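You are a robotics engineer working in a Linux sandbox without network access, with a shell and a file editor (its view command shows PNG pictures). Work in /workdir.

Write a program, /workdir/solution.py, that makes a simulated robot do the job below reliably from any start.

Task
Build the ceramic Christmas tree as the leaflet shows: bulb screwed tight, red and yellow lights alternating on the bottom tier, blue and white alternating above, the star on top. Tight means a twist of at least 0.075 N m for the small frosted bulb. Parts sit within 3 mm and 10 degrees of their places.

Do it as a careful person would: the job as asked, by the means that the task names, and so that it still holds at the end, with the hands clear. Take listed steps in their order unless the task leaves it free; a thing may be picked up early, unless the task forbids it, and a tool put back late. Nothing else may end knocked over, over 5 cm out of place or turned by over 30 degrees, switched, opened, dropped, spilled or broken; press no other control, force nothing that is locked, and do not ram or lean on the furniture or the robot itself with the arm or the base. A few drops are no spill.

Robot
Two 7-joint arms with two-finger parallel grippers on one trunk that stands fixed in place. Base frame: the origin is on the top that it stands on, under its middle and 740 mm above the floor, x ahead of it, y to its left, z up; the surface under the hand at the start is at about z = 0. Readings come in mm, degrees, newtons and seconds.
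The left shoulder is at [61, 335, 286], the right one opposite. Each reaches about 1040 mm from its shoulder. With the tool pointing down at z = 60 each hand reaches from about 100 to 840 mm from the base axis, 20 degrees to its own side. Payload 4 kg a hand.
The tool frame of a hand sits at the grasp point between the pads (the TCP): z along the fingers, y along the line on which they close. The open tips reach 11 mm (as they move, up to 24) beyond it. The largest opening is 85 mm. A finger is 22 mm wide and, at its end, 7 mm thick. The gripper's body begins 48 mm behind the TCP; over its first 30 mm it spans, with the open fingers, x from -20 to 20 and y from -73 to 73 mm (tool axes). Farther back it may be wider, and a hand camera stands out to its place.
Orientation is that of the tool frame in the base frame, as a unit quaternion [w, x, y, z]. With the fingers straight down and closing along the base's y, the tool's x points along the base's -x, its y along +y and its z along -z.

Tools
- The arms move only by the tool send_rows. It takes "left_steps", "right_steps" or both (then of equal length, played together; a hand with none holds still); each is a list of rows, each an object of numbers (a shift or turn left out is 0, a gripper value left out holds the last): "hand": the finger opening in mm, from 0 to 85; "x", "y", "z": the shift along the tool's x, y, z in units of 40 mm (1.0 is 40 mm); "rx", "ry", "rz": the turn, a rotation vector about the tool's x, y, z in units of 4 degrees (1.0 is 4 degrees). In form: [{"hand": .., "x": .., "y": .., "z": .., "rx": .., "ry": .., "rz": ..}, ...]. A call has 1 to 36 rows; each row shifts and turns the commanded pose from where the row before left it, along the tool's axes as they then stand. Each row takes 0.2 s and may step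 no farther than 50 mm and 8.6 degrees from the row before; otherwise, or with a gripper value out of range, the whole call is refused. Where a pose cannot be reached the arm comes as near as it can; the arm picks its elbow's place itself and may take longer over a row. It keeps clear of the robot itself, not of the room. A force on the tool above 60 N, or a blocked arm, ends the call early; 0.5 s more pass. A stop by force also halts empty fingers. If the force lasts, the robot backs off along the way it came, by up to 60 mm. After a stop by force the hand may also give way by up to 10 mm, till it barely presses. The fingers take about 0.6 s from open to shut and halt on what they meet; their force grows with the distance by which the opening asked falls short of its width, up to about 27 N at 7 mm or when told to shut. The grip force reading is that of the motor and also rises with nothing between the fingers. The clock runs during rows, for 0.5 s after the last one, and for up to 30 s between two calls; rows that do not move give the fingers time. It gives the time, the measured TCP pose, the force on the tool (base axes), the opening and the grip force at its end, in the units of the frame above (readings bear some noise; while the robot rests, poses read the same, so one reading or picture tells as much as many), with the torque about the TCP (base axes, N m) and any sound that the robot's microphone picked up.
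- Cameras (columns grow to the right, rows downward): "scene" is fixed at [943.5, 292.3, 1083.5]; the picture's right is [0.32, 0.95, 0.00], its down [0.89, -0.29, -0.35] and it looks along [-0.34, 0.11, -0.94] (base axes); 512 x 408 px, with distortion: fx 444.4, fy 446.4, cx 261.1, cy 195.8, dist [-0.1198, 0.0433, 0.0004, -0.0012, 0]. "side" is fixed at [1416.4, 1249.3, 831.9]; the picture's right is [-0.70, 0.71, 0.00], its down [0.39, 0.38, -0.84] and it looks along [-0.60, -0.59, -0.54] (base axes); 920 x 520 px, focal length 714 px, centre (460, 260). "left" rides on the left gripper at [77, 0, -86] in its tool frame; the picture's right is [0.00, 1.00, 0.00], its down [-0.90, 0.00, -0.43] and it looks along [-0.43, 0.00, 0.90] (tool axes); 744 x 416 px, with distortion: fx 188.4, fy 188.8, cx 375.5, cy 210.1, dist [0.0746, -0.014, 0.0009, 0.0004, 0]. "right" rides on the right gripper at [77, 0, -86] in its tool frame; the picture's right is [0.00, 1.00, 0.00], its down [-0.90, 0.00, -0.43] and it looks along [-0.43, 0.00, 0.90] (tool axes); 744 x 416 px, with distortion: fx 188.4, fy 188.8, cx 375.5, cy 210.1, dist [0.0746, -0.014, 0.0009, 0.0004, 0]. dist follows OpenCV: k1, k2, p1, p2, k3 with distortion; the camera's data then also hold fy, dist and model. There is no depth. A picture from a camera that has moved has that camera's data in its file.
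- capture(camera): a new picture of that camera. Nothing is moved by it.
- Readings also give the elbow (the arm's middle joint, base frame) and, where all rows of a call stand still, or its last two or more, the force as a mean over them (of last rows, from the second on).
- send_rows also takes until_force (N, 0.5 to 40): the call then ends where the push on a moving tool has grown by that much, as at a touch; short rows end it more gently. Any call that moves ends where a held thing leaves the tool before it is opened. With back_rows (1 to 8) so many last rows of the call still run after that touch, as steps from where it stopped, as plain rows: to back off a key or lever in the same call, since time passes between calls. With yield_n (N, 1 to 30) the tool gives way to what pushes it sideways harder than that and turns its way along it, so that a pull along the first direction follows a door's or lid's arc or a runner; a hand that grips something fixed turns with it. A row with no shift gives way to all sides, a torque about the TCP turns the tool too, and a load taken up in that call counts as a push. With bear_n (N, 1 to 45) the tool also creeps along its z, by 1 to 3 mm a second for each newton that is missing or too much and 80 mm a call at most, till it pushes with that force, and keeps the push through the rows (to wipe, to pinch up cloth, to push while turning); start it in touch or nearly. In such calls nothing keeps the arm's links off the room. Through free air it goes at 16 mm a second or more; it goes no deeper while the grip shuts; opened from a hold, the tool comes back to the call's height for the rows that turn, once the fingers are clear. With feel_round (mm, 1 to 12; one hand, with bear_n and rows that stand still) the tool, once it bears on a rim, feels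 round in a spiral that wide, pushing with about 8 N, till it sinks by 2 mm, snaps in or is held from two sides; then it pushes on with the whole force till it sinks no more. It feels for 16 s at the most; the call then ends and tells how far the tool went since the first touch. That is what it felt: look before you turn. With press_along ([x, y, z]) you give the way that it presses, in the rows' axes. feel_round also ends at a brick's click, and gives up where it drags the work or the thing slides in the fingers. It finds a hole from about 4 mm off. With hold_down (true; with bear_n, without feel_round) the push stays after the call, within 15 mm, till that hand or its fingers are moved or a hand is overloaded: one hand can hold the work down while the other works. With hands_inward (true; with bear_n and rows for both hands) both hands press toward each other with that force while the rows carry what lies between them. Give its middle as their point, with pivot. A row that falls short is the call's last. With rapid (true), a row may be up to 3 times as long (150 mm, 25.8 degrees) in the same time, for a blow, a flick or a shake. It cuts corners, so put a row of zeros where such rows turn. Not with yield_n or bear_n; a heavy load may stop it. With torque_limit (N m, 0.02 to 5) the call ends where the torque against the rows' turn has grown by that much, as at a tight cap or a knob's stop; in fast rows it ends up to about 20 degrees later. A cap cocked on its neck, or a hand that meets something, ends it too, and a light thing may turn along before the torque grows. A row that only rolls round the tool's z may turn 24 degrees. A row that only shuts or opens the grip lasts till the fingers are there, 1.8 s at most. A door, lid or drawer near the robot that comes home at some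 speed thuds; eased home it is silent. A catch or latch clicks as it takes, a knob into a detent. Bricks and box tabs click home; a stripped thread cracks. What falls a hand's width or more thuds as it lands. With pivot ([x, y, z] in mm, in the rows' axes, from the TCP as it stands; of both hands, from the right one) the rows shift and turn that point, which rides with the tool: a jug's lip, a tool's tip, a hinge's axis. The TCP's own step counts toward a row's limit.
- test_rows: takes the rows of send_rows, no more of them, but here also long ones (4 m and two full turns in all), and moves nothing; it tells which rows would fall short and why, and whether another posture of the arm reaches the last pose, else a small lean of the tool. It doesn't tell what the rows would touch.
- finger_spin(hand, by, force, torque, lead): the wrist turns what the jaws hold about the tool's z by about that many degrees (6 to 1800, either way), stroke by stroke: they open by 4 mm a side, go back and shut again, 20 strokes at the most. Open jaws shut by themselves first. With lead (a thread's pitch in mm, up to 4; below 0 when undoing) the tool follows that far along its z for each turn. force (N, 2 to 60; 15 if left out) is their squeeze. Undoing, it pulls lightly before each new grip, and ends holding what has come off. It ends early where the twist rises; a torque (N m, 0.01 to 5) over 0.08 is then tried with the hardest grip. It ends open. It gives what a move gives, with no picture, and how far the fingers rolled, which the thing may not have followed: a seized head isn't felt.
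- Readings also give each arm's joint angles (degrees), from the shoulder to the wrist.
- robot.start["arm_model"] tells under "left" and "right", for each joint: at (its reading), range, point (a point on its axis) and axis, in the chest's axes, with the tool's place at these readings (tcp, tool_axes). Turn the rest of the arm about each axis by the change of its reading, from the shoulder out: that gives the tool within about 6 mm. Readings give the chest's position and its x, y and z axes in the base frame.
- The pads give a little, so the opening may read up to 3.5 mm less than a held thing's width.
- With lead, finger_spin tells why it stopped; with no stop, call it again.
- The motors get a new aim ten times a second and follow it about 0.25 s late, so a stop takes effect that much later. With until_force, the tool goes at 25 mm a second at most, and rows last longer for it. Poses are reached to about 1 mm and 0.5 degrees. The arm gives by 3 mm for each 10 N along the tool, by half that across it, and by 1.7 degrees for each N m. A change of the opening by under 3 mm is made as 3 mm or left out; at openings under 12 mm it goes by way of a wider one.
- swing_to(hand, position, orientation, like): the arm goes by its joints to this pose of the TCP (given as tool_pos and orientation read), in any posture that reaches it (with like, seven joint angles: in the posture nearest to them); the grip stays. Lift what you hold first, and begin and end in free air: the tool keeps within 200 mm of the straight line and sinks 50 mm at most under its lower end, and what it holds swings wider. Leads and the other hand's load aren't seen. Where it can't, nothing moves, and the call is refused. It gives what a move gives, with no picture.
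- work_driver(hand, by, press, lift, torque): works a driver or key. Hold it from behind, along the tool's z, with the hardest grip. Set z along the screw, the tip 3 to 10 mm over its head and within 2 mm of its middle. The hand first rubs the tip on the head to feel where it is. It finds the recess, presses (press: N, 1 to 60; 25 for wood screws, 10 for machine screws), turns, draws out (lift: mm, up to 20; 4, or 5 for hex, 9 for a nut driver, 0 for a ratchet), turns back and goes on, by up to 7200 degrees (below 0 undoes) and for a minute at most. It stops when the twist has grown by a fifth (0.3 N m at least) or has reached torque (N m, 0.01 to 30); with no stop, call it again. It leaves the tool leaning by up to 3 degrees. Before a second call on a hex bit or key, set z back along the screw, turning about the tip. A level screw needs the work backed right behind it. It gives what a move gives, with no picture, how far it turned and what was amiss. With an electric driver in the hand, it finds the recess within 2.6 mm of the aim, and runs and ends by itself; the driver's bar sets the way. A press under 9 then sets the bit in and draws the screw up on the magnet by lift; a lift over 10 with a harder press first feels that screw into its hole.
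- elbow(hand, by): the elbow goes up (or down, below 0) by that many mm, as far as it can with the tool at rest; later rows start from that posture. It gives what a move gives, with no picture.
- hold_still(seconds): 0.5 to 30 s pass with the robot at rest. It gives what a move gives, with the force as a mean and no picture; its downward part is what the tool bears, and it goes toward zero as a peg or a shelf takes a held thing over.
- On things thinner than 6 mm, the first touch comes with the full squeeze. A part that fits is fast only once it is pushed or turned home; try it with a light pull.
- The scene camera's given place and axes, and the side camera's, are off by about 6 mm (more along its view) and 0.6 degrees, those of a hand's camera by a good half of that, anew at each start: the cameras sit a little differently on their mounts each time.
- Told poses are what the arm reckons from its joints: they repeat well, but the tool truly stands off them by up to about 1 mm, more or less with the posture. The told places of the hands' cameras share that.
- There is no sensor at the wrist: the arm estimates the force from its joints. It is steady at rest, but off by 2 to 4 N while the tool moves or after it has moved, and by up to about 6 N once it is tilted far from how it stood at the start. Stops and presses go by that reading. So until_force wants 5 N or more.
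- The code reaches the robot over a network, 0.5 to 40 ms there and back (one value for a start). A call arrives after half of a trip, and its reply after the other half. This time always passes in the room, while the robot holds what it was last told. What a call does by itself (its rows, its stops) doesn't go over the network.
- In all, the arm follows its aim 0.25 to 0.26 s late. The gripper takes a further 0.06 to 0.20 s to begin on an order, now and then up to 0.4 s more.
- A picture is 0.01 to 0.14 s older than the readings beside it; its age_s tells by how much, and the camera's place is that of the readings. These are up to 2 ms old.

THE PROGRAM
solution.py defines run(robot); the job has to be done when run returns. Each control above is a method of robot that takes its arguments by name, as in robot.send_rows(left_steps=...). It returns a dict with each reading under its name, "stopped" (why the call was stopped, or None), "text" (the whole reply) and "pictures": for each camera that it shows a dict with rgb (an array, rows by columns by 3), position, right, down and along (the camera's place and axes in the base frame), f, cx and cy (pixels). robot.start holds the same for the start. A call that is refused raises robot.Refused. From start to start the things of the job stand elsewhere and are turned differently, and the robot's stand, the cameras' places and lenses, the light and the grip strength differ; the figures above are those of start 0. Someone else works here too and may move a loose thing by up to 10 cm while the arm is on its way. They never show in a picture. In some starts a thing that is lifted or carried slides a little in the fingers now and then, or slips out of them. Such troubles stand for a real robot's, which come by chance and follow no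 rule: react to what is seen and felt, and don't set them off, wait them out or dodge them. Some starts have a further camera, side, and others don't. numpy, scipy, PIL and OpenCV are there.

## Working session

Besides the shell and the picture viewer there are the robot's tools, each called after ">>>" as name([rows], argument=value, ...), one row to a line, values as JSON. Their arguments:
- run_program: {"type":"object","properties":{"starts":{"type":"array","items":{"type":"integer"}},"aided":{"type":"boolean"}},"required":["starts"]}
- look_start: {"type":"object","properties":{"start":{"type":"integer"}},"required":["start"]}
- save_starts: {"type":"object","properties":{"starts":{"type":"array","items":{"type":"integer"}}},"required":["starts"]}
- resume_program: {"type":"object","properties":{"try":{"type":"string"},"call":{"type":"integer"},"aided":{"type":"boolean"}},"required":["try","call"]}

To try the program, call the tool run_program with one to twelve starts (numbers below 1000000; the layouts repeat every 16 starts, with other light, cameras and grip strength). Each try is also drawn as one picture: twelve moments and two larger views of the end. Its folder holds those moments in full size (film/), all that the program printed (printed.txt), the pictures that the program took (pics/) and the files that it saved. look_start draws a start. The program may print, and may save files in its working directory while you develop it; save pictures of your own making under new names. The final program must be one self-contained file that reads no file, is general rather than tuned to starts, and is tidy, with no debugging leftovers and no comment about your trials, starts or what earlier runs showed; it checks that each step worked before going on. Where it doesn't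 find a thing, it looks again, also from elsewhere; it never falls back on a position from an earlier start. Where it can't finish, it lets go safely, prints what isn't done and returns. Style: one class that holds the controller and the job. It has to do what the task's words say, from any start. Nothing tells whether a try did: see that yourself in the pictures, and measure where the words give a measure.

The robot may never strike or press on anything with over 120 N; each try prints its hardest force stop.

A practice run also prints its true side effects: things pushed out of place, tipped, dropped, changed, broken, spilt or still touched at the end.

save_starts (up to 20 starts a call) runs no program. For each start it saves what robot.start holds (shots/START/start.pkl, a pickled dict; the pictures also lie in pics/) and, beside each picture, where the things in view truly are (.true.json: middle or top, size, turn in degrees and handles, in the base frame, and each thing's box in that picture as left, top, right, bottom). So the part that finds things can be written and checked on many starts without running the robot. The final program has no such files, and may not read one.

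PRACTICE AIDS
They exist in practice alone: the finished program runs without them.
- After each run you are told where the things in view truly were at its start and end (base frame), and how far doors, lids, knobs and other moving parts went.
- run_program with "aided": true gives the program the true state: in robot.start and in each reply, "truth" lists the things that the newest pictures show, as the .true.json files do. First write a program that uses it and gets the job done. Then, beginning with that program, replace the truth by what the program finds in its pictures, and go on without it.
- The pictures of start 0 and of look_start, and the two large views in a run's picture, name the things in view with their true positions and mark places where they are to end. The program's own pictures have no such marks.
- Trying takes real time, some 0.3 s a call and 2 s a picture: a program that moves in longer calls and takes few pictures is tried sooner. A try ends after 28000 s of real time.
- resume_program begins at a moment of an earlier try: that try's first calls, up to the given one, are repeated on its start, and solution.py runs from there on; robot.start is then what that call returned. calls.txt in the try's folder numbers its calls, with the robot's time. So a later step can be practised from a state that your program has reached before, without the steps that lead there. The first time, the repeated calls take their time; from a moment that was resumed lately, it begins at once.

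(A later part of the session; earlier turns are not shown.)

```bash
cd /workdir && ls && ls src dev && cat src/a_head.py
```

```text
data
dev
pics
runs
shots
solution.py
src
start0
v
dev:
ba1.py
base.py
cam.py
e1.py
e2.py
e3.py
e4.py
e5.py
e6.py
e7.py
e8.py
e9.py
g1.py
g2.py
g3.py
g4.py
g5.py
g6.py
off.py
show.py
t1.py
t2.py
t3.py
t4.py
t5.py
t6.py

src:
a_head.py
b_vision.py
c_hand.py
d_find.py
"""Builds the ceramic Christmas tree with the left arm and its hand camera.

Lengths are in mm, angles in degrees, places in the robot's base frame. A thing's own frame has its
origin in the middle of its foot (of a light, the bulb and the star: the end of the stem) and z up
along its axis.
"""
from itertools import product
from types import SimpleNamespace as Record

import cv2
import numpy as np
from scipy.optimize import least_squares
from scipy.spatial import ConvexHull
from scipy.spatial.transform import Rotation

UP = np.array([0.0, 0.0, 1.0])
TABLE = ((380, 755), (-20, 870))                # x and y range of the table top that is searched
UPPER_ARM, FOREARM, WRIST = 420.5, 316.0, 309.0
COLOURS = ("red", "yellow", "blue", "white")
WOOD_TOP = 22.0                                 # height of the tray and of the star's block
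TRAY_HOLES = np.array([(x, y, WOOD_TOP) for x in (-21, 21) for y in range(-90, 91, 36)])
BULB_HOLE = np.array([0.0, -32.5, WOOD_TOP])    # in the block
STAR_FOOT = np.array([0.0, 32.5, 10.0])         # in the block

# Tiers. frills: the inner edge of each white frill as (radius between two tips, radius at a tip,
# height, angle of a tip); sockets and bore: (radius, height).
TIERS = {
    "large": Record(frills=((64, 76, 12, 0), (44.8, 51.8, 32, 15)), sockets=(71, 20.5), bore=(16.6, 61)),
    "medium": Record(frills=((47.7, 56.6, 12, 0), (30, 34.4, 32, 15)), sockets=(51, 20.5), bore=(11.7, 58)),
    "top": Record(frills=((31.5, 36.7, 12, 0), (22, 25, 32, 15)), sockets=None, bore=(2.8, 62)),
}
# The bulk of the round things as discs (radius, top), widest first.
BULK = {
    "base": ((57, 18), (50, 32), (26, 46)),
    "large": ((81, 14), (77, 22), (56, 35), (44, 41), (34, 47), (26, 61)),
    "medium": ((61, 14), (57, 22), (38, 34), (29, 40), (24, 45), (19.5, 58)),
    "top": ((39, 14), (28, 34), (17, 44), (9, 62)),
}
# The bulk of a light and of the bulb as balls (place along the axis, radius).
BALLS = {"peg": ((3, 3), (10, 4), (17, 6.3), (24, 6.3), (32, 4)), "bulb": ((5, 6), (14, 7), (24, 9.5), (34, 11), (45, 9.5))}
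LYING = {"peg": (21, 6.2), "bulb": (34, 11)}    # where along it a lying thing is gripped, and its axis's height
BASE_CIRCLES = ((25.4, 44.5), (46.1, 32.7))
# Profiles (height, radius) of the convex parts of turned things.
PEG_STEM = ((0, 2.6), (12, 2.6))
PEG_BODY = ((12, 5.9), (23, 6.2), (27, 5.2), (31, 3.6), (36, 0.5))
BULB_THREAD = ((0, 4), (2, 5.7), (15, 5.7))
BULB_GLASS = tuple((34 - 20.5 * np.cos(a), 11 * np.sin(a)) for a in np.linspace(0.5, np.pi, 16))

# What an edge must stand out by, in each picture channel, as a share of the table's brightness.
NOISE = {"red": 0.06, "yellow": 0.06, "blue": 0.06, "white": 0.025, "light": 0.05, "frill": 0.1}


class TreeBuilder:
    """The controller of the arm, the camera work and the job."""
```

```bash
cd /workdir && cat src/b_vision.py
```

```text
    # ------------------------------------------------------------------ geometry

    @staticmethod
    def turn(axis, degrees):
        return Rotation.from_euler(axis, degrees, degrees=True).as_matrix()

    @classmethod
    def hand_axes(cls, angles):
        """Tool axes for (yaw, roll, tilt): the camera faces along yaw, and the fingers lean that way by tilt."""
        return cls.turn("ZXY", np.multiply(angles, (1, 1, -1))) * (-1, 1, -1)

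    @staticmethod
    def heading(vector):
        return float(np.degrees(np.arctan2(vector[1], vector[0])))

    @staticmethod
    def wrap(angle, period=360):
        return (angle + period / 2) % period - period / 2

    @classmethod
    def thing(cls, kind, position, yaw=0.0, colour=None):
        return Record(kind=kind, colour=colour, p=np.array(position, float), R=cls.turn("z", yaw), seen=0.0)

    @staticmethod
    def on(thing, points):
        """Points of a thing's own frame in the base frame."""
        return np.asarray(points, float) @ thing.R.T + thing.p

    @staticmethod
    def ring(radius, height, count, centre=(0, 0)):
        angles = np.arange(count) * 2 * np.pi / count
        return np.c_[centre[0] + radius * np.cos(angles), centre[1] + radius * np.sin(angles), np.full(count, height)]

    # ------------------------------------------------------------------ pictures

    def as_view(self, picture, tool, opening):
        view = Record(picture=picture, tool=tool, opening=opening, channels={})
        self.place_camera(view)
        return view

    def place_camera(self, view):
        """Sets the camera's pose, corrected for its mount, and marks the pixels that the hand hides."""
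        view.eye, view.axes = self.mounted(view.picture, self.mount)
        view.free = np.zeros(view.picture["rgb"].shape[:2], np.uint8)
        view.free[3:-3, 3:-3] = 1
        for low, high in self.hand_boxes(view.opening)[:-1]:
            low = np.maximum(low, (-99, -99, -85))
            corners = np.array(list(product(*zip(low, high)))) @ view.tool[1].T + view.tool[0]
            outline = cv2.convexHull(np.round(self.project(view, corners)).astype(np.int32))
            cv2.fillConvexPoly(view.free, outline, 0)

    @staticmethod
    def mounted(picture, mount):
        axes = np.array([picture["right"], picture["down"], picture["along"]], float).T
        return picture["position"] + axes @ mount[:3], axes @ Rotation.from_rotvec(mount[3:], degrees=True).as_matrix()

    @staticmethod
    def project(view, points):
        """Pixel places of points; those outside the lens's field land far outside the picture."""
        picture = view.picture
        local = ((points - view.eye) @ view.axes).astype(np.float32)
        depth = np.maximum(local[..., 2], np.hypot(local[..., 0], local[..., 1]) / 2.4 + 1e-3)
        x, y = local[..., 0] / depth, local[..., 1] / depth
        k1, k2, p1, p2, k3 = map(float, picture.get("dist", (0,) * 5))
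        r2 = x * x + y * y
        radial = 1 + r2 * (k1 + r2 * (k2 + r2 * k3))
        u = x * radial + 2 * p1 * x * y + p2 * (r2 + 2 * x * x)
        v = y * radial + 2 * p2 * x * y + p1 * (r2 + 2 * y * y)
        return np.stack([u * picture["f"] + picture["cx"], v * picture.get("fy", picture["f"]) + picture["cy"]], -1)

    @staticmethod
    def sample(image, pixels, border=cv2.BORDER_REPLICATE):
        pixels = np.asarray(pixels, np.float32)
        grid = pixels.reshape(-1, pixels.shape[-2], 2)
        values = cv2.remap(image, grid, None, cv2.INTER_LINEAR, borderMode=border)
        return values.reshape(pixels.shape[:-1] + image.shape[2:])

    def visible(self, view, pixels):
        return self.sample(view.free, pixels, cv2.BORDER_CONSTANT) > 0

    def channel(self, view, name):
        """One quality of a picture, such as its redness, measured against the table's grey."""
        if name not in view.channels:
            r, g, b = cv2.split(cv2.GaussianBlur((view.picture["rgb"] / self.grey).astype(np.float32), (0, 0), 0.6))
            view.channels.update(
                red=r - np.maximum(g, b), yellow=np.minimum(r, g) - b, blue=b - np.maximum(r, g),
                green=g - np.maximum(r, b), white=(np.minimum(r, g) + 2 * b) / 3, light=(r + g) / 2, frill=(r + b) / 2,
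                wood=r - b)
            white = view.channels["white"]
            view.channels["pale"] = white - cv2.medianBlur(np.clip(white * 128, 0, 255).astype(np.uint8), 45) / np.float32(128)
        return view.channels[name]

    @staticmethod
    def over_table(points, margin=0):
        (x0, x1), (y0, y1) = TABLE
        x, y = points[..., 0], points[..., 1]
        return (x > x0 + margin) & (x < x1 - margin) & (y > y0 + margin) & (y < y1 - margin)

    @staticmethod
    def table_grid(height, step=1.5):
        (x0, x1), (y0, y1) = TABLE
        x, y = np.meshgrid(np.arange(x0 - 15, x1 + 15, step), np.arange(y0 - 15, y1 + 15, step), indexing="ij")
        return np.stack([x, y, np.full_like(x, height)], -1)

    def top_view(self, views, names, height):
        """Maps of the table as seen from above, sharp at that height: the median of all views."""
        grid = self.table_grid(height)
        layers, count = [], 0
        for view in views:
            pixels = self.project(view, grid)
            reach = np.linalg.norm(grid[..., :2] - view.eye[:2], axis=-1)
            good = self.visible(view, pixels) & (reach < 1.1 * (view.eye[2] - height))
            layers.append([np.where(good, self.sample(self.channel(view, name), pixels), 9) for name in names])
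            count = count + good
        ranked = np.sort(layers, axis=0)
        middle = [np.take_along_axis(ranked, np.maximum(i, 0)[None, None], 0)[0] for i in ((count - 1) // 2, count // 2)]
        maps = (middle[0] + middle[1]) / 2
        for layer in maps:
            layer[count == 0] = np.median(layer[count > 0]) if count.any() else 0
        return grid, dict(zip(names, maps.astype(np.float32)))

    def candidates(self, grid, layer, inside, outside, yaws=(0,), count=1, least=0.02):
        """The places (x, y, yaw) where a map is highest at a shape's inside points and low at its outside points."""
        step = grid[1, 0, 0] - grid[0, 0, 0]
        half = int(np.linalg.norm(np.r_[inside, outside][:, :2], axis=1).max() / step) + 3
        scores = []
        for yaw in yaws:
            kernel = np.zeros((2 * half + 1, 2 * half + 1), np.float32)
            for points, sign in ((inside, 1), (outside, -1)):
                cells = np.round(points @ self.turn("z", yaw).T / step).astype(int)[:, :2] + half
                np.add.at(kernel, tuple(cells.T), sign / len(points))
            scores.append(cv2.filter2D(layer, -1, cv2.GaussianBlur(kernel, (0, 0), 0.7), borderType=cv2.BORDER_REPLICATE))
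        score, best = np.max(scores, 0) * self.over_table(grid), np.argmax(scores, 0)
        cells = map(tuple, np.argwhere((score >= cv2.dilate(score, np.ones((9, 9), np.uint8))) & (score > least)))
        return [(*grid[cell][:2], yaws[best[cell]]) for cell in sorted(cells, key=lambda cell: -score[cell])[:count]]

    # ------------------------------------------------------------------ how the things look

    @classmethod
    def convex_parts(cls, thing):
        """The small things as convex parts, each with the channel in which it stands out."""
        def turned(profile):
            return np.vstack([cls.ring(radius, height, 24) for height, radius in profile])

        if thing.kind == "peg":
            return [(thing.colour, turned(PEG_BODY)), (thing.colour, turned(PEG_STEM))]
        if thing.kind == "bulb":
            return [("white", turned(BULB_GLASS)), ("yellow", turned(BULB_THREAD))]
        parts = []
        for tip in range(0, 360, 72):
            corners = [(radius * np.sin(np.radians(tip + side)), y, 36.5 + radius * np.cos(np.radians(tip + side)))
                       for radius, side, half in ((24, 0, 2.5), (10.3, 36, 2.5), (10.3, -36, 2.5), (0, 0, 6.4))
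                       for y in (-half, half)]
            parts.append(("yellow", np.array(corners)))
        return parts + [("yellow", turned(((12, 5.8), (18, 5.5), (24, 3))))]

    @classmethod
    def silhouette(cls, thing, eye):
        """The outline of a small thing as seen from eye, given in the thing's frame."""
        parts = cls.convex_parts(thing)
        ray = parts[0][1].mean(0) - eye
        distance = np.linalg.norm(ray)
        side = np.cross(ray, (0.6, 0.8, 0.01))
        frame = np.array([side, np.cross(side, ray), ray])
        frame /= np.linalg.norm(frame, axis=1, keepdims=True)

        def flat(points):
            local = (points - eye) @ frame.T
            return local[:, :2] / local[:, 2:] * distance

        hulls = [ConvexHull(flat(corners)) for _, corners in parts]
        for (name, corners), hull in zip(parts, hulls):
            loop = np.r_[hull.vertices, hull.vertices[0]]
            along = np.r_[0, np.cumsum(np.linalg.norm(np.diff(hull.points[loop], axis=0), axis=1))]
            marks = np.arange(0, along[-1], distance / 190)
            points, ahead = (np.stack([np.interp(marks + shift, along, c, period=along[-1]) for c in corners[loop].T], 1)
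                             for shift in (0, 0.2))
            keep = np.ones(len(points), bool)
            for other in hulls:
                if other is not hull:
                    keep &= (flat(points) @ other.equations[:, :2].T + other.equations[:, 2]).max(1) > 0.6
            yield name, points[keep], ahead[keep]

    @classmethod
    def frill(cls, shape, angles):
        inner, outer, height, tip = shape
        radius = inner + (outer - inner) * (1 - np.abs(cls.wrap(angles - tip, 30)) / 15) ** 1.9
        return np.c_[radius * np.cos(np.radians(angles)), radius * np.sin(np.radians(angles)), np.full(len(angles), height)]

    @classmethod
    def sockets(cls, kind):
        return cls.ring(*TIERS[kind].sockets, 6)

    @classmethod
    def markings(cls, thing, eye):
        """The edges on a large thing that can be seen from eye, given in the thing's frame."""
        def circle(name, radius, height, centre=(0, 0), dark_inside=True):
            points = cls.ring(radius, height, int(10 + 2.5 * radius), centre)
            radial = points - (centre[0], centre[1], height)
            return name, points, points + np.cross(UP, radial) * (-0.2 if dark_inside else 0.2) / radius

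        def facing(curve, slope):
            name, points, ahead = curve
            normal = points * (1, 1, 0) / np.hypot(*points.T[:2])[:, None] * np.tan(np.radians(slope)) + UP
            keep = ((eye - points) * normal).sum(1) > 0
            return name, points[keep], ahead[keep]

        def rectangle(x, y):
            corners = np.array([(x, -y, WOOD_TOP), (x, y, WOOD_TOP), (-x, y, WOOD_TOP), (-x, -y, WOOD_TOP)])
            for a, b in zip(corners, np.roll(corners, -1, 0)):
                points = np.linspace(a, b, 14)[1:-1]
                yield "light", points, points + (b - a) * 0.002

        if thing.kind == "tray":
            return [circle("light", 3, WOOD_TOP, hole) for hole in TRAY_HOLES]
        if thing.kind == "block":
            return [circle("light", 6.5, WOOD_TOP, BULB_HOLE), *rectangle(22.5, 65)]
        if thing.kind == "base":
            boss, shelf = (circle("white", *size, dark_inside=False) for size in BASE_CIRCLES)
            return [circle("frill", 8, 46), boss, facing(shelf, 40)]
        tier = TIERS[thing.kind]
        curves = [circle("light", *tier.bore)]
        angles = np.arange(1.25, 360, 2.5)
        for shape, slope in zip(tier.frills, (68, 55)):
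            bare = np.abs(cls.wrap(angles, 60)) > (8 if tier.sockets and shape is tier.frills[0] else 0)
            curves.append(facing(("frill", cls.frill(shape, angles[bare]), cls.frill(shape, angles[bare] - 0.2)), slope))
        if tier.sockets:
            curves += [facing(circle("light", 3, hole[2], hole), 50) for hole in cls.sockets(thing.kind)]
        return curves

    def edges(self, thing, views, gap):
        """Per view and channel: points on the thing's edges, and the step in pixels to their bright side."""
        found = []
        for view in views:
            eye = (view.eye - thing.p) @ thing.R
            small = thing.kind in ("peg", "bulb", "star")
            curves = list(self.silhouette(thing, eye) if small else self.markings(thing, eye))
            for name in sorted({curve[0] for curve in curves if len(curve[1])}):
                points, ahead = (np.vstack([curve[i] for curve in curves if curve[0] == name]) for i in (1, 2))
                pixels = self.project(view, self.on(thing, points))
                along = self.project(view, self.on(thing, ahead)) - pixels
                step = along[:, ::-1] * (gap, -gap) / (np.linalg.norm(along, axis=1, keepdims=True) + 1e-9)
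                keep = self.visible(view, pixels - step) & self.visible(view, pixels + step)
                if keep.any():
                    found.append((view, name, points[keep], step[keep]))
        return found

    def contrast(self, edges, positions, axes):
        """For each of several poses, by how many noise levels each edge point stands out."""
        columns = [np.zeros((len(positions), 0))]
        for view, name, points, step in edges:
            pixels = self.project(view, points @ axes.transpose(0, 2, 1) + positions[:, None])
            image = self.channel(view, name)
            columns.append((self.sample(image, pixels + step) - self.sample(image, pixels - step)) / NOISE[name])
        return np.hstack(columns)

    def support(self, thing, views):
        """The share of a thing's edges that the views show, or None if it is out of their sight."""
        values = self.contrast(self.edges(thing, views, 1.0), thing.p[None], thing.R[None])
        return float(np.tanh(values).mean()) if values.size >= 12 else None

    def fit(self, thing, views, spread, frame=np.eye(3), caution=0.01):
        """Moves a thing's pose onto its edges in the views; spread is how far (3 shifts, 3 turns) it may be off."""
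        spread = np.array(spread, float)
        free = spread > 0
        middle = UP * {"peg": 20, "bulb": 34, "star": 36}.get(thing.kind, 20)
        centre, axes = self.on(thing, middle), thing.R

        def poses(shares):
            change = np.zeros((len(shares), 6))
            change[:, free] = shares * spread[free]
            turned = Rotation.from_rotvec(change[:, 3:] @ frame.T, degrees=True).as_matrix() @ axes
            return centre + change[:, :3] @ frame.T - turned @ middle, turned

        mean, scatter = np.zeros(free.sum()), np.eye(free.sum())
        for gap in (2.0, 1.4, 0.9, 0.9):
            edges = self.edges(thing, views, gap)
            if not edges:
                break
            for _ in range(2):
                shares = self.random.multivariate_normal(mean, scatter, 45 * free.sum())
                score = np.arcsinh(self.contrast(edges, *poses(shares))).mean(1) - caution * (shares ** 2).sum(1)
                best = shares[np.argsort(-score)[:len(shares) // 9]]
                mean, scatter = best.mean(0), 0.85 * np.cov(best.T).reshape(scatter.shape) + 0.15 * scatter
            (thing.p,), (thing.R,) = poses(mean[None])
        thing.seen = self.support(thing, views) or 0.0
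        return thing.seen
```

```bash
cd /workdir && cat src/c_hand.py src/d_find.py
```

```text
    @staticmethod
    def finger_tip(opening):
        """How far the finger tips reach beyond the TCP."""
        return float(np.interp(opening, (0, 25, 40, 52, 65, 75, 85), (24.2, 24, 23, 21.5, 18.5, 15.5, 11)))

    @classmethod
    def hand_boxes(cls, opening):
        """The hand as boxes (low corner, high corner) in the tool's frame."""
        tip, gap = cls.finger_tip(opening), opening / 2
        finger = [((-11, gap, tip - 38), (11, gap + 7.5, tip)),
                  ((-8, gap + 7, tip - 38), (8, gap + 14, tip - 4)),
                  ((-20, gap * 0.6 + 3, -78), (20, gap + 18, tip - 37)),
                  ((-15, gap, -78), (15, min(gap + 42, 74), tip - 44))]
        mirrored = [((low[0], -high[1], low[2]), (high[0], -low[1], high[2])) for low, high in finger]
        span = min(gap + 58, 74)
        return finger + mirrored + [((-20, -span, -100), (20, span, -48)), ((-38, -45, -150), (38, 45, -78)),
                                    ((38, -25, -112), (97, 25, -70))]

    def posture(self, position, angles):
        """The arm with its elbow up: points along it, its stretch, and its last three joint angles."""
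        axes = self.hand_axes(angles)
        wrist = position - WRIST * axes[:, 2]
        line = wrist - self.shoulder
        stretch = np.linalg.norm(line)
        line /= stretch
        across = np.cross(UP, line) / np.hypot(*line[:2])
        along = min((stretch ** 2 + UPPER_ARM ** 2 - FOREARM ** 2) / (2 * stretch), UPPER_ARM)
        elbow = self.shoulder + along * line + np.sqrt(UPPER_ARM ** 2 - along ** 2) * np.cross(line, across)
        forearm = (wrist - elbow) / np.linalg.norm(wrist - elbow)
        hinge = np.cross(forearm, axes[:, 2])

        def between(a, b, axis):
            return np.degrees(np.arctan2(np.cross(a, b) @ axis, a @ b))

        joints = (between(across, hinge, forearm), np.degrees(np.arccos(forearm @ axes[:, 2])),
                  self.wrap(between(hinge, -axes[:, 1], axes[:, 2]) + 8))
        links = np.r_[np.linspace(self.shoulder, elbow, 9)[4:], np.linspace(elbow, wrist, 7)[1:]]
        return links, stretch, joints

    # ------------------------------------------------------------------ finding the things

    @staticmethod
    def prisms(thing):
        """A thing's bulk as upright prisms: x, y, heading, half length, half width, rounding, top."""
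        x, y, z = thing.p
        axis = thing.R[:, 2]
        yaw = np.degrees(np.arctan2(thing.R[1, 0], thing.R[0, 0]))
        if thing.kind in ("tray", "block"):
            return [(x, y, yaw, *((40, 108) if thing.kind == "tray" else (22.5, 65)), 0, WOOD_TOP)]
        if thing.kind == "star":
            return [(x, y, yaw, 23, 3, 0, z + 46), (x, y, yaw, 2, 0, 6.5, z + 61)]
        if thing.kind in BULK:
            return [(x, y, 0, 0, 0, radius, z + top) for radius, top in BULK[thing.kind]]
        balls = BALLS[thing.kind]
        if axis[2] > 0.9:
            return [(x, y, 0, 0, 0, max(radius for _, radius in balls), z + sum(balls[-1]))]
        return [(*(thing.p + along * axis)[:2], 0, 0, 0, radius, z + along * axis[2] + radius) for along, radius in balls]

    @staticmethod
    def gaps(points, prisms):
        """Horizontal and vertical distance of each point from each prism; below zero within it."""
        x, y, yaw, length, width, rounding, top = np.array(prisms, float).reshape(-1, 7).T
        dx, dy = points[..., :1] - x, points[..., 1:2] - y
        cos, sin = np.cos(np.radians(yaw)), np.sin(np.radians(yaw))
        a, b = np.abs(dx * cos + dy * sin) - length, np.abs(dy * cos - dx * sin) - width
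        beside = np.hypot(np.maximum(a, 0), np.maximum(b, 0)) + np.minimum(np.maximum(a, b), 0) - rounding
        return beside, points[..., 2:] - top

    def covered(self, points, things, margin):
        """Which points lie within a margin of the ground that these things cover."""
        prisms = [prism for thing in things for prism in self.prisms(thing)[:1 if thing.kind in BULK else None]]
        return (self.gaps(np.asarray(points, float), prisms)[0] < margin).any(-1)

    def close_views(self, thing, views, count=5):
        middle = self.on(thing, UP * 20)
        views = [view for view in views if self.visible(view, self.project(view, middle[None]))[0]]
        return sorted(views, key=lambda view: np.linalg.norm(view.eye - middle))[:count]

    def best_fit(self, guesses, views, spread):
        """Fits each guess at a thing and returns the one that the views show best."""
        for guess in guesses:
            self.fit(guess, self.close_views(guess, views), spread)
        return max(guesses, key=lambda guess: guess.seen, default=None)

    def table_colour(self, views):
        grid = self.table_grid(0, 12).reshape(-1, 3)
        colours = []
        for view in views:
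            pixels = self.project(view, grid)
            colours.append(self.sample(view.picture["rgb"], pixels)[self.visible(view, pixels)])
        return np.median(np.vstack(colours), axis=0)

    def wood_places(self, grid, layer, half_x, half_y, count):
        """Where a wooden board of this size may lie."""
        x, y = np.meshgrid(np.arange(-half_x - 6, half_x + 7, 3), np.arange(-half_y - 6, half_y + 7, 3))
        points = np.c_[x.ravel(), y.ravel(), np.zeros(x.size)]
        inside = (np.abs(points[:, 0]) < half_x) & (np.abs(points[:, 1]) < half_y)
        return self.candidates(grid, np.clip(layer, 0, 0.35), points[inside], points[~inside], range(0, 180, 3), count)

    def hole_pixel(self, view, hole, reach):
        """The pixel at the middle of a tray hole that lies within reach of the given place, if it is in plain view."""
        offsets = np.arange(-reach - 9, reach + 9.1, 0.5)
        patch = np.stack([*np.meshgrid(offsets, offsets, indexing="ij"), np.zeros((len(offsets),) * 2)], -1) + hole
        pixels = self.project(view, patch)
        light = self.sample(self.channel(view, "light"), pixels)
        spots = cv2.GaussianBlur(light, (0, 0), 9) - cv2.GaussianBlur(light, (0, 0), 3)
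        middle = patch[18:-18, 18:-18].reshape(-1, 3)[spots[18:-18, 18:-18].argmax()]
        radius = np.linalg.norm(patch - middle, axis=-1)
        wood, dark = np.median(light[abs(radius - 7) < 1]), light[radius < 3].min()
        if dark > 0.7 * wood or light[abs(radius - 7) < 1].min() < 0.75 * wood or not self.visible(view, pixels)[radius < 8].all():
            return None
        weight = np.clip(((wood - light) / (wood - dark) - 0.3) / 0.4, 0, 1) * (radius < 6.5)
        return self.project(view, (patch * weight[..., None]).sum((0, 1)) / weight.sum())

    def calibrate(self, views):
        """Finds how the camera sits on its mount from the tray's holes. Returns whether that worked."""
        self.grey = self.table_colour(views)
        for view in views:
            view.channels.clear()
        grid, maps = self.top_view(views, ["wood"], WOOD_TOP)
        places = self.wood_places(grid, maps["wood"], 40, 108, 1)
        if not places:
            return False
        guess = np.r_[self.mount, places[0]]

        def holes(values):
            return self.on(self.thing("tray", (*values[6:8], 0), values[8]), TRAY_HOLES)

        def errors(values):
            lenses = [self.mounted(view.picture, values[:6]) for view in views]
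            places = holes(values)
            return np.concatenate([self.project(Record(picture=views[i].picture, eye=lenses[i][0], axes=lenses[i][1]), places[j])
                                   - pixel for i, j, pixel in sightings] + [values[:6] * (0.01, 0.01, 0.01, 0.1, 0.1, 0.1)])

        for reach in (14, 4):
            sightings = [(i, j, self.hole_pixel(view, hole, reach)) for i, view in enumerate(views)
                         for j, hole in enumerate(holes(guess)) if np.linalg.norm((hole - view.eye)[:2]) < 240]
            sightings = [sighting for sighting in sightings if sighting[2] is not None]
            if len(sightings) < 24:
                return False
            result = least_squares(lambda change: errors(guess + change - 1), np.ones(9), loss="soft_l1", f_scale=0.3, diff_step=0.02)
            guess = guess + result.x - 1
            self.mount = guess[:6]
            for view in views:
                self.place_camera(view)
        return np.median(np.abs(result.fun)) < 0.3

    def find_boards(self, views):
        """The tray, the block, and the star in the block."""
        grid, maps = self.top_view(views, ["wood"], WOOD_TOP)
        found = []
        for kind, size in (("tray", (40, 108)), ("block", (22.5, 65))):
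            layer = np.where(self.covered(grid, found, 2), 0, maps["wood"])
            guesses = [self.thing(kind, (x, y, 0), yaw + turn) for x, y, yaw in self.wood_places(grid, layer, *size, 1)
                       for turn in (0, 180)]
            best = self.best_fit(guesses, views, (2, 2, 0, 0, 0, 1.5))
            if best and best.seen > 0.5:
                found.append(best)
        for block in [thing for thing in found if thing.kind == "block"]:
            guesses = [self.thing("star", self.on(block, STAR_FOOT), self.heading(block.R[:, 1]) + turn) for turn in range(0, 180, 30)]
            star = self.best_fit(guesses, views, (0.5, 0.5, 0.3, 1, 1, 12))
            if star.seen > 0.4:
                found.append(star)
        return found

    def find_ceramics(self, views, kinds, known):
        """The base and the tiers of these kinds, standing on the table."""
        grid, maps = self.top_view(views, ["green", "white"], 28)
        found = []
        for kind in kinds:
            radius = BULK[kind][0][0]
            layer = np.clip(maps["white"], 0, 1.6) if kind == "base" else np.clip(maps["green"], 0, 0.15)
            layer = np.where(self.covered(grid, known + found, 0), np.median(layer), layer)
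            inside = np.vstack([self.ring(share * radius, 0, 60) for share in (0.45, 0.55, 0.65, 0.75)])
            places = self.candidates(grid, layer, inside, self.ring(radius + 6, 0, 90), count=2)
            guesses = [self.thing(kind, (x, y, 0), yaw) for x, y, _ in places for yaw in ((0,) if kind == "base" else range(0, 60, 10))]
            best = self.best_fit(guesses, views, (3, 3, 0, 0, 0, 0 if kind == "base" else 4))
            if best and best.seen > 0.45:
                found.append(best)
        return found

    def laid(self, kind, middle, heading, colour=None):
        """A light or the bulb on its side, its thickest place over middle, its tip towards heading."""
        along, height = LYING[kind]
        thing = self.thing(kind, (middle[0], middle[1], height), 0, colour)
        thing.R = self.turn("z", heading) @ self.turn("y", 90)
        thing.p -= along * thing.R[:, 2]
        return thing

    def find_small(self, views, wanted, known):
        """The bulb and the lights, standing or lying; wanted tells how many of each (kind, colour) there are."""
        names = ["red", "yellow", "blue", "pale"]
        grid, high = self.top_view(views, names, 22)
        _, low = self.top_view(views, names, 8)
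        found = []
        for (kind, colour), count in wanted.items():
            name = colour if colour in names else "pale"
            taken = self.covered(grid, known + found, 2)
            layers = [np.where(taken, 0, np.maximum(maps[name], -0.05)) for maps in (high, low)]
            pool = []
            if kind == "peg":
                inside = np.r_[self.ring(1.5, 0, 6), self.ring(4, 0, 12)]
                for x, y, _ in self.candidates(grid, layers[0], inside, self.ring(9, 0, 24), count=count + 4):
                    pool.append(self.best_fit([self.thing(kind, (x, y, 0), 0, colour)], views, (2, 2, 0, 0, 0, 0)))
            if sum(thing.seen > 0.8 for thing in pool) < count:
                profile = PEG_STEM + PEG_BODY if kind == "peg" else BULB_GLASS
                along = np.arange(profile[0][0], profile[-1][0], 1.5)
                radius = np.interp(along, *zip(*profile))
                inside, outside = (np.vstack([np.c_[along - LYING[kind][0], side * width, 0 * along] for side in (-1, 1)])
                                   for width in (radius / 2, radius + 3))
                for x, y, yaw in self.candidates(grid, layers[1], inside, outside, range(0, 360, 15), count + 3):
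                    guesses = [self.laid(kind, (x, y), yaw + turn, colour) for turn in (0, 180)]
                    pool.append(self.best_fit(guesses, views, (3, 3, 0, 0, 0, 8)))
            picked = []
            for thing in sorted(pool, key=lambda thing: -thing.seen):
                middle = self.on(thing, UP * 20)
                if (len(picked) < count and thing.seen > 0.45 and self.over_table(middle)
                        and not self.covered(middle, known + found + picked, 4)):
                    picked.append(thing)
            found += picked
        return found
```

```bash
cd /workdir && cat dev/off.py dev/t2.py dev/base.py dev/e5.py dev/e9.py dev/show.py
```

```text
import sys,pickle,numpy as np,cv2,glob,time
from scipy.spatial.transform import Rotation as Rot
np.set_printoptions(suppress=True,precision=2,linewidth=200)
exec(''.join(open(f).read() for f in sorted(glob.glob('/workdir/src/[a-y]_*.py'))),globals())
def blank():
    b=TreeBuilder.__new__(TreeBuilder); b.mount=np.zeros(6); b.grey=np.array([150,135,120.]); b.random=np.random.default_rng(0); return b
def vw(b,f):
    p=pickle.load(open(f,'rb')); q=p['left_orientation']
    v=b.as_view(p,(np.array(p['left_tool_pos']),Rot.from_quat(q[1:]+q[:1]).as_matrix()),p['left_gripper_width']); return v
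def truth(V):
    T={}
    for v in V:
        for t in v.picture['truth']: T[(t['name'],tuple(t['centre']))]=t
    return list(T.values())
def draw(b,v,things,sc=3,box=None,mask=False):
    im=(255*(v.picture['rgb'][...,::-1]/255)**.8).astype(np.uint8)
    if mask: im[v.free==0,2]=im[v.free==0,2]//2+70
    im=cv2.resize(im,None,fx=sc,fy=sc,interpolation=cv2.INTER_CUBIC)
    for t in things:
        for _,name,P,st in b.edges(t,[v],1):
            uv=(b.project(v,b.on(t,P))+.5)*sc-.5
            for a in uv: cv2.circle(im,(int(round(a[0])),int(round(a[1]))),0 if sc<4 else 1,(255,0,255) if t.colour!='red' else (255,255,0),-1)
    if box is not None: im=im[box[1]*sc:box[3]*sc,box[0]*sc:box[2]*sc]
    return im
def around(b,v,t,half,sc):
    u,w=b.project(v,b.on(t,[0,0,20])).round().astype(int); u=np.clip(u,half,744-half);w=np.clip(w,half,416-half)
    return draw(b,v,[t],sc,(u-half,w-half,u+half,w+half))
def sheet(ims,cols,out='/workdir/v/a.png'):
    h=max(i.shape[0] for i in ims);w=max(i.shape[1] for i in ims)
    W=np.zeros((h*-(-len(ims)//cols),w*cols,3),np.uint8)
    for k,i in enumerate(ims): W[h*(k//cols):h*(k//cols)+i.shape[0],w*(k%cols):w*(k%cols)+i.shape[1]]=i
    cv2.imwrite(out,W)
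from off import *
NAME={'base':'base','large':'large','medium':'medium','top':'top'}
def scan(s,d=None):
    b=blank(); V=[vw(b,f'{d or "data/%d"%s}/x_s{k}.pkl') for k in range(10)]
    t0=time.time(); okc=b.calibrate(V); t1=time.time()
    F=b.find_boards(V); t2=time.time()
    F+=b.find_ceramics(V,['base','large','medium','top'],F); t3=time.time()
    F+=b.find_small(V,{('bulb',None):1,**{('peg',c):3 for c in COLOURS}},F); t4=time.time()
    T=truth(V); print(s,okc,b.mount,'t',np.diff([t0,t1,t2,t3,t4]).round(1),len(F))
    out=[]
    for f in F:
        if f.kind in NAME:
            t=[t for t in T if f.kind in t['name']][0]; e=f.p[:2]-t['centre'][:2]; ya=b.wrap(b.heading(f.R[:,0])-t['yaw'],30 if f.kind=='top' else 60)
            out.append(f'{f.kind[:3]} {f.seen:.2f} ({e[0]:.1f},{e[1]:.1f},{ya*(f.kind!="base"):.1f})')
        elif f.kind=='peg':
            c=b.on(f,UP*18); t=min([t for t in T if f.colour+' peg' in t['name']],key=lambda t:np.linalg.norm(c-t['centre'])); e=c-t['centre']
            out.append(f'{f.colour[0]}{"L"*int(f.R[2,2]<.5)} {f.seen:.2f}'+(f' ({e[0]:.1f},{e[1]:.1f},{e[2]:.0f})' if np.abs(e).max()>2 else ''))
        else: out.append(f'{f.kind} {f.seen:.2f}')
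    print('   ',' | '.join(o for o in out if not(o[0] in 'rybl' and len(o)<8 and float(o[-4:])>.85)),flush=True)
    pickle.dump((b.mount,b.grey,F),open(f'data/found{s}.pkl','wb'))
    return b,V,F
if __name__=='__main__':
    for s in map(int,sys.argv[1:]): scan(s)
import numpy as np, cv2, pickle, time, os
from scipy.spatial.transform import Rotation as Rot
Z=np.array([0,0,1.])
def down(yaw=0.,tilt=0.):
    """yaw: direction of the tool's -x (away from camera); tilt: fingers lean toward that direction"""
    R0=np.diag([-1.,1,-1])
    return Rot.from_euler('z',yaw,degrees=True).as_matrix()@Rot.from_euler('y',-tilt,degrees=True).as_matrix()@R0
class Dev:
    def __init__(s,robot):
        s.r=robot; s.last=robot.start; s.n=0; s.log=[]
    def pose(s,h):
        q=s.last[h+'_orientation']
        return np.array(s.last[h+'_tool_pos'],float),Rot.from_quat([q[1],q[2],q[3],q[0]]).as_matrix()
    def rows(s,h,p,R,step=40,turn=7,start=None):
        p0,R0=start or s.pose(h)
        p=np.array(p,float)
        rv=Rot.from_matrix(R0.T@R).as_rotvec()
        n=int(max(1,np.ceil(np.linalg.norm(p-p0)/step),np.ceil(np.degrees(np.linalg.norm(rv))/turn)))
        out=[]
        for i in range(n):
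            Ri=R0@Rot.from_rotvec(rv*i/n).as_matrix()
            d=Ri.T@(p-p0)/n/40; t=np.degrees(rv)/n/4
            out.append(dict(x=float(d[0]),y=float(d[1]),z=float(d[2]),rx=float(t[0]),ry=float(t[1]),rz=float(t[2])))
        return out
    def send(s,h,rows,**k):
        t=time.time()
        s.last=s.r.send_rows(**{h+'_steps':rows},**k)
        return s.last
    def move(s,h,p,R,step=40,turn=7,w=None,**k):
        rows=s.rows(h,p,R,step,turn)
        if w is not None: rows[0]['hand']=w
        while rows:
            s.send(h,rows[:36],**k); rows=rows[36:]
            if s.last['stopped']: break
        q,Q=s.pose(h)
        print('move',h,np.round(p,1),'err',np.round(q-p,1),round(np.degrees(Rot.from_matrix(Q.T@R).magnitude()),2),'F',s.last[h+'_ft_force'],'M',s.last[h+'_moment'],'w',s.last[h+'_gripper_width'],'j',s.last[h+'_joint angles'],s.last['stopped'],'t',s.last['t'])
    def grip(s,h,w):
        s.send(h,[{'hand':w}])
        print('grip',w,s.last[h+'_gripper_width'],s.last[h+'_grasp_force'],s.last[h+'_ft_force'],s.last['stopped'])
    def shot(s,cam,name):
        r=s.r.capture(camera=cam)
        pic=r['pictures'][cam]
        d={k:v for k,v in pic.items()}
        for h in('left','right'):
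            for k in('_tool_pos','_orientation','_gripper_width'):
                d[h+k]=s.last[h+k]
        d['truth']=r.get('truth')
        pickle.dump(d,open(f'x_{name}.pkl','wb'))
        return r
    # ---- kinematics
    def fk(s,h,q):
        m=s.r.start['arm_model'][h]
        R=np.eye(3);t=np.array(s.r.start['chest position'],float);pts=[];axs=[]
        for a,p,d in zip(np.array(m['axis']),np.array(m['point']),np.radians(np.array(q)-m['at'])):
            pts.append(R@p+t);axs.append(R@a)
            Q=Rot.from_rotvec(a*d).as_matrix(); t=t+R@(p-Q@p); R=R@Q
        return R@np.array(m['tcp'])+t,R@np.array(m['tool_axes']).T,np.array(pts),np.array(axs)
    def twist_rows(s,h,p,R,step=45,turn=8):
        p0,R0=s.pose(h); p=np.array(p,float)
        c=np.cross(R0[:,2],R[:,2]); sw=c/max(np.linalg.norm(c),1e-9)*np.arctan2(np.linalg.norm(c),R0[:,2]@R[:,2])
        M=(Rot.from_rotvec(sw).as_matrix()@R0).T@R
        tw=np.degrees(np.arctan2(M[1,0],M[0,0]))
        sh=np.array([61,335 if h=='left' else -335])
        az=lambda p,R:np.degrees(np.arctan2(*((p-309*R[:,2])[:2]-sh)[::-1]))
        j7=s.last[h+'_joint angles'][6]*(1 if h=='left' else -1)
        tw=min((tw-360,tw,tw+360),key=lambda t:abs(j7+t+az(p,R)-az(p0,R0)))
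        n=int(max(1,np.ceil(np.linalg.norm(p-p0)/step),np.ceil((abs(tw)+np.degrees(np.linalg.norm(sw)))/turn)))
        Rs=[Rot.from_rotvec(sw*i/n).as_matrix()@R0@Rot.from_euler('z',tw*i/n,degrees=True).as_matrix() for i in range(n+1)]
        out=[]
        for i in range(n):
            d=Rs[i].T@(p-p0)/n/40;t=np.degrees(Rot.from_matrix(Rs[i].T@Rs[i+1]).as_rotvec())/4
            out.append(dict(x=float(d[0]),y=float(d[1]),z=float(d[2]),rx=float(t[0]),ry=float(t[1]),rz=float(t[2])))
        return out
    def go(s,h,p,R,w=None,step=45,turn=8,**k):
        rows=s.twist_rows(h,p,R,step,turn)
        if w is not None: rows[0]['hand']=w
        while rows:
            s.send(h,rows[:36],**k); rows=rows[36:]
            if s.last['stopped']: break
        q,Q=s.pose(h)
        print('go',h,np.round(p,1),'err',np.round(q-p,1),round(np.degrees(Rot.from_matrix(Q.T@R).magnitude()),2),'F',s.last[h+'_ft_force'],'w',s.last[h+'_gripper_width'],'j',s.last[h+'_joint angles'],'elb',s.last[h+'_elbow'][2],s.last['stopped'],'t',s.last['t'])
    def view(s,h,target,yaw,tilt,dist,name,off=20):
        """camera at dist from the target, target seen `off` degrees from the tool's z"""
        R=down(yaw,tilt); a=np.radians(off)
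        p=np.array(target,float)-R@(np.array([77,0,-86])+dist*np.array([-np.sin(a),0,np.cos(a)]))
        s.go(h,p,R); s.send(h,[{}]); s.shot(h,name)
    def rel(s,h,d,step=45,w=None,**k):
        p,R=s.pose(h); s.go(h,p+np.array(d,float),R,step=step,w=w,**k)
    def weigh(s,h):
        s.last=s.r.hold_still(seconds=1); print('weigh',s.last[h+'_ft_force'],s.last[h+'_moment'],s.last[h+'_gripper_width'])
    def tr(s,name):
        print([(t['name'],t['centre'],t['yaw'],t['tilt']) for t in s.r.capture(camera='scene')['truth'] if name in t['name']])
    def fine(s,h,p,R,w=None,step=45,**k):
        rows=s.twist_rows(h,p,R,step,8)
        if w is not None: rows[0]['hand']=w
        rows=rows+[{},{},{}]
        while rows:
            s.send(h,rows[:36],**k); rows=rows[36:]
            if s.last['stopped']: break
        q,Q=s.pose(h)
        print('fine',np.round(p,1),'err',np.round(q-p,1),round(np.degrees(Rot.from_matrix(Q.T@R).magnitude()),2),'F',s.last[h+'_ft_force'],'M',s.last[h+'_moment'],'w',s.last[h+'_gripper_width'],s.last['stopped'],'t',s.last['t'])
    def say(s):
        print([l for l in s.last['text'].split('\n') if not l.startswith(('right_','chest','left_elbow'))])
def run(robot):
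    d=Dev(robot);L='left'
    d.go('right',[400,-250,330],down(0))
    c=np.array([433.5,654,0]); y=62-180
    d.go(L,[520,600,300],down(y))
    d.fine(L,c+[0,0,90],down(y),w=45);d.fine(L,c+[0,0,27],down(y),step=20)
    d.grip(L,0); d.rel(L,[0,0,80],step=20)
    e=np.array([640,420,0.])
    d.go(L,e+[0,0,107],down(-270)); d.fine(L,e+[0,0,60],down(-270)); d.fine(L,e+[0,0,27.3],down(-270),step=10); d.grip(L,40); d.rel(L,[0,0,70]); d.shot(L,'laid')
    R=down(-90,-50); g=np.array([3.5,0,17.])
    G=e+[0,0,11]
    d.go(L,G+[0,0,100]-R@g,R); d.fine(L,G+[0,0,30]-R@g,R);d.fine(L,G-R@g,R,step=8); d.shot(L,'b0')
    d.grip(L,0); d.shot(L,'b1'); d.rel(L,[0,0,120],step=20)
    R=down(-250,40)
    H=np.array([549.9,635.2,24.])
    d.go(L,[600,560,150],down(-250,0))
    d.go(L,H+[0,0,34+50]-R@g,R)
    d.fine(L,H+[0,0,34+6]-R@g,R); d.shot(L,'b2'); d.shot('side','b2s')
    d.fine(L,H+[0,0,34-13]-R@g,R,step=1.5,until_force=6); d.say(); d.shot(L,'b3')
    d.grip(L,45); d.shot(L,'b4'); d.rel(L,[0,0,70]); d.shot('side','b5s')
    d.go(L,H+[0,0,110],down(-180)); d.shot(L,'b5')
def run(robot):
    d=Dev(robot);L='left'
    for h in('left','right'):
        p,R=d.pose(h); d.go(h,[p[0],p[1],max(p[2],340)],R)
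    d.go('right',[400,-250,340],down(0))
    d.go(L,[540,720,340],down(-20))
    V=[(480,760,-20),(490,480,-20),(560,260,-90),(570,520,-90),(570,760,-90),(650,730,-180),(650,460,-180),(650,170,-180),(600,400,-270),(600,660,-270)]
    J=[]
    for k,(x,y,yaw) in enumerate(V):
        R=down(yaw); d.fine(L,np.array([x,y,260])-R@[77,0,-86],R); d.shot(L,f's{k}'); J.append(d.last['left_joint angles'])
    pickle.dump(J,open('x_joints.pkl','wb'))
import sys,pickle,numpy as np,cv2
# show.py out scale cols crop files...
out,sc,cols,crop=sys.argv[1],float(sys.argv[2]),int(sys.argv[3]),sys.argv[4]
ims=[]
for f in sys.argv[5:]:
    im=pickle.load(open(f,'rb'))['rgb'][...,::-1] if f.endswith('pkl') else cv2.imread(f)
    if crop!='-':
        a,b,c,d=map(int,crop.split(',')); im=im[b:d,a:c]
    im=cv2.resize(np.ascontiguousarray(im),None,fx=sc,fy=sc,interpolation=cv2.INTER_CUBIC if sc>=1 else cv2.INTER_AREA)
    cv2.putText(im,f.split('/')[-1],(3,14),0,.5,(0,255,255),1)
    ims.append(im)
h=max(i.shape[0] for i in ims);w=max(i.shape[1] for i in ims)
W=np.zeros((h*-(-len(ims)//cols),w*cols,3),np.uint8)
for k,i in enumerate(ims): W[h*(k//cols):h*(k//cols)+i.shape[0],w*(k%cols):w*(k%cols)+i.shape[1]]=i
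cv2.imwrite(out,W)
```

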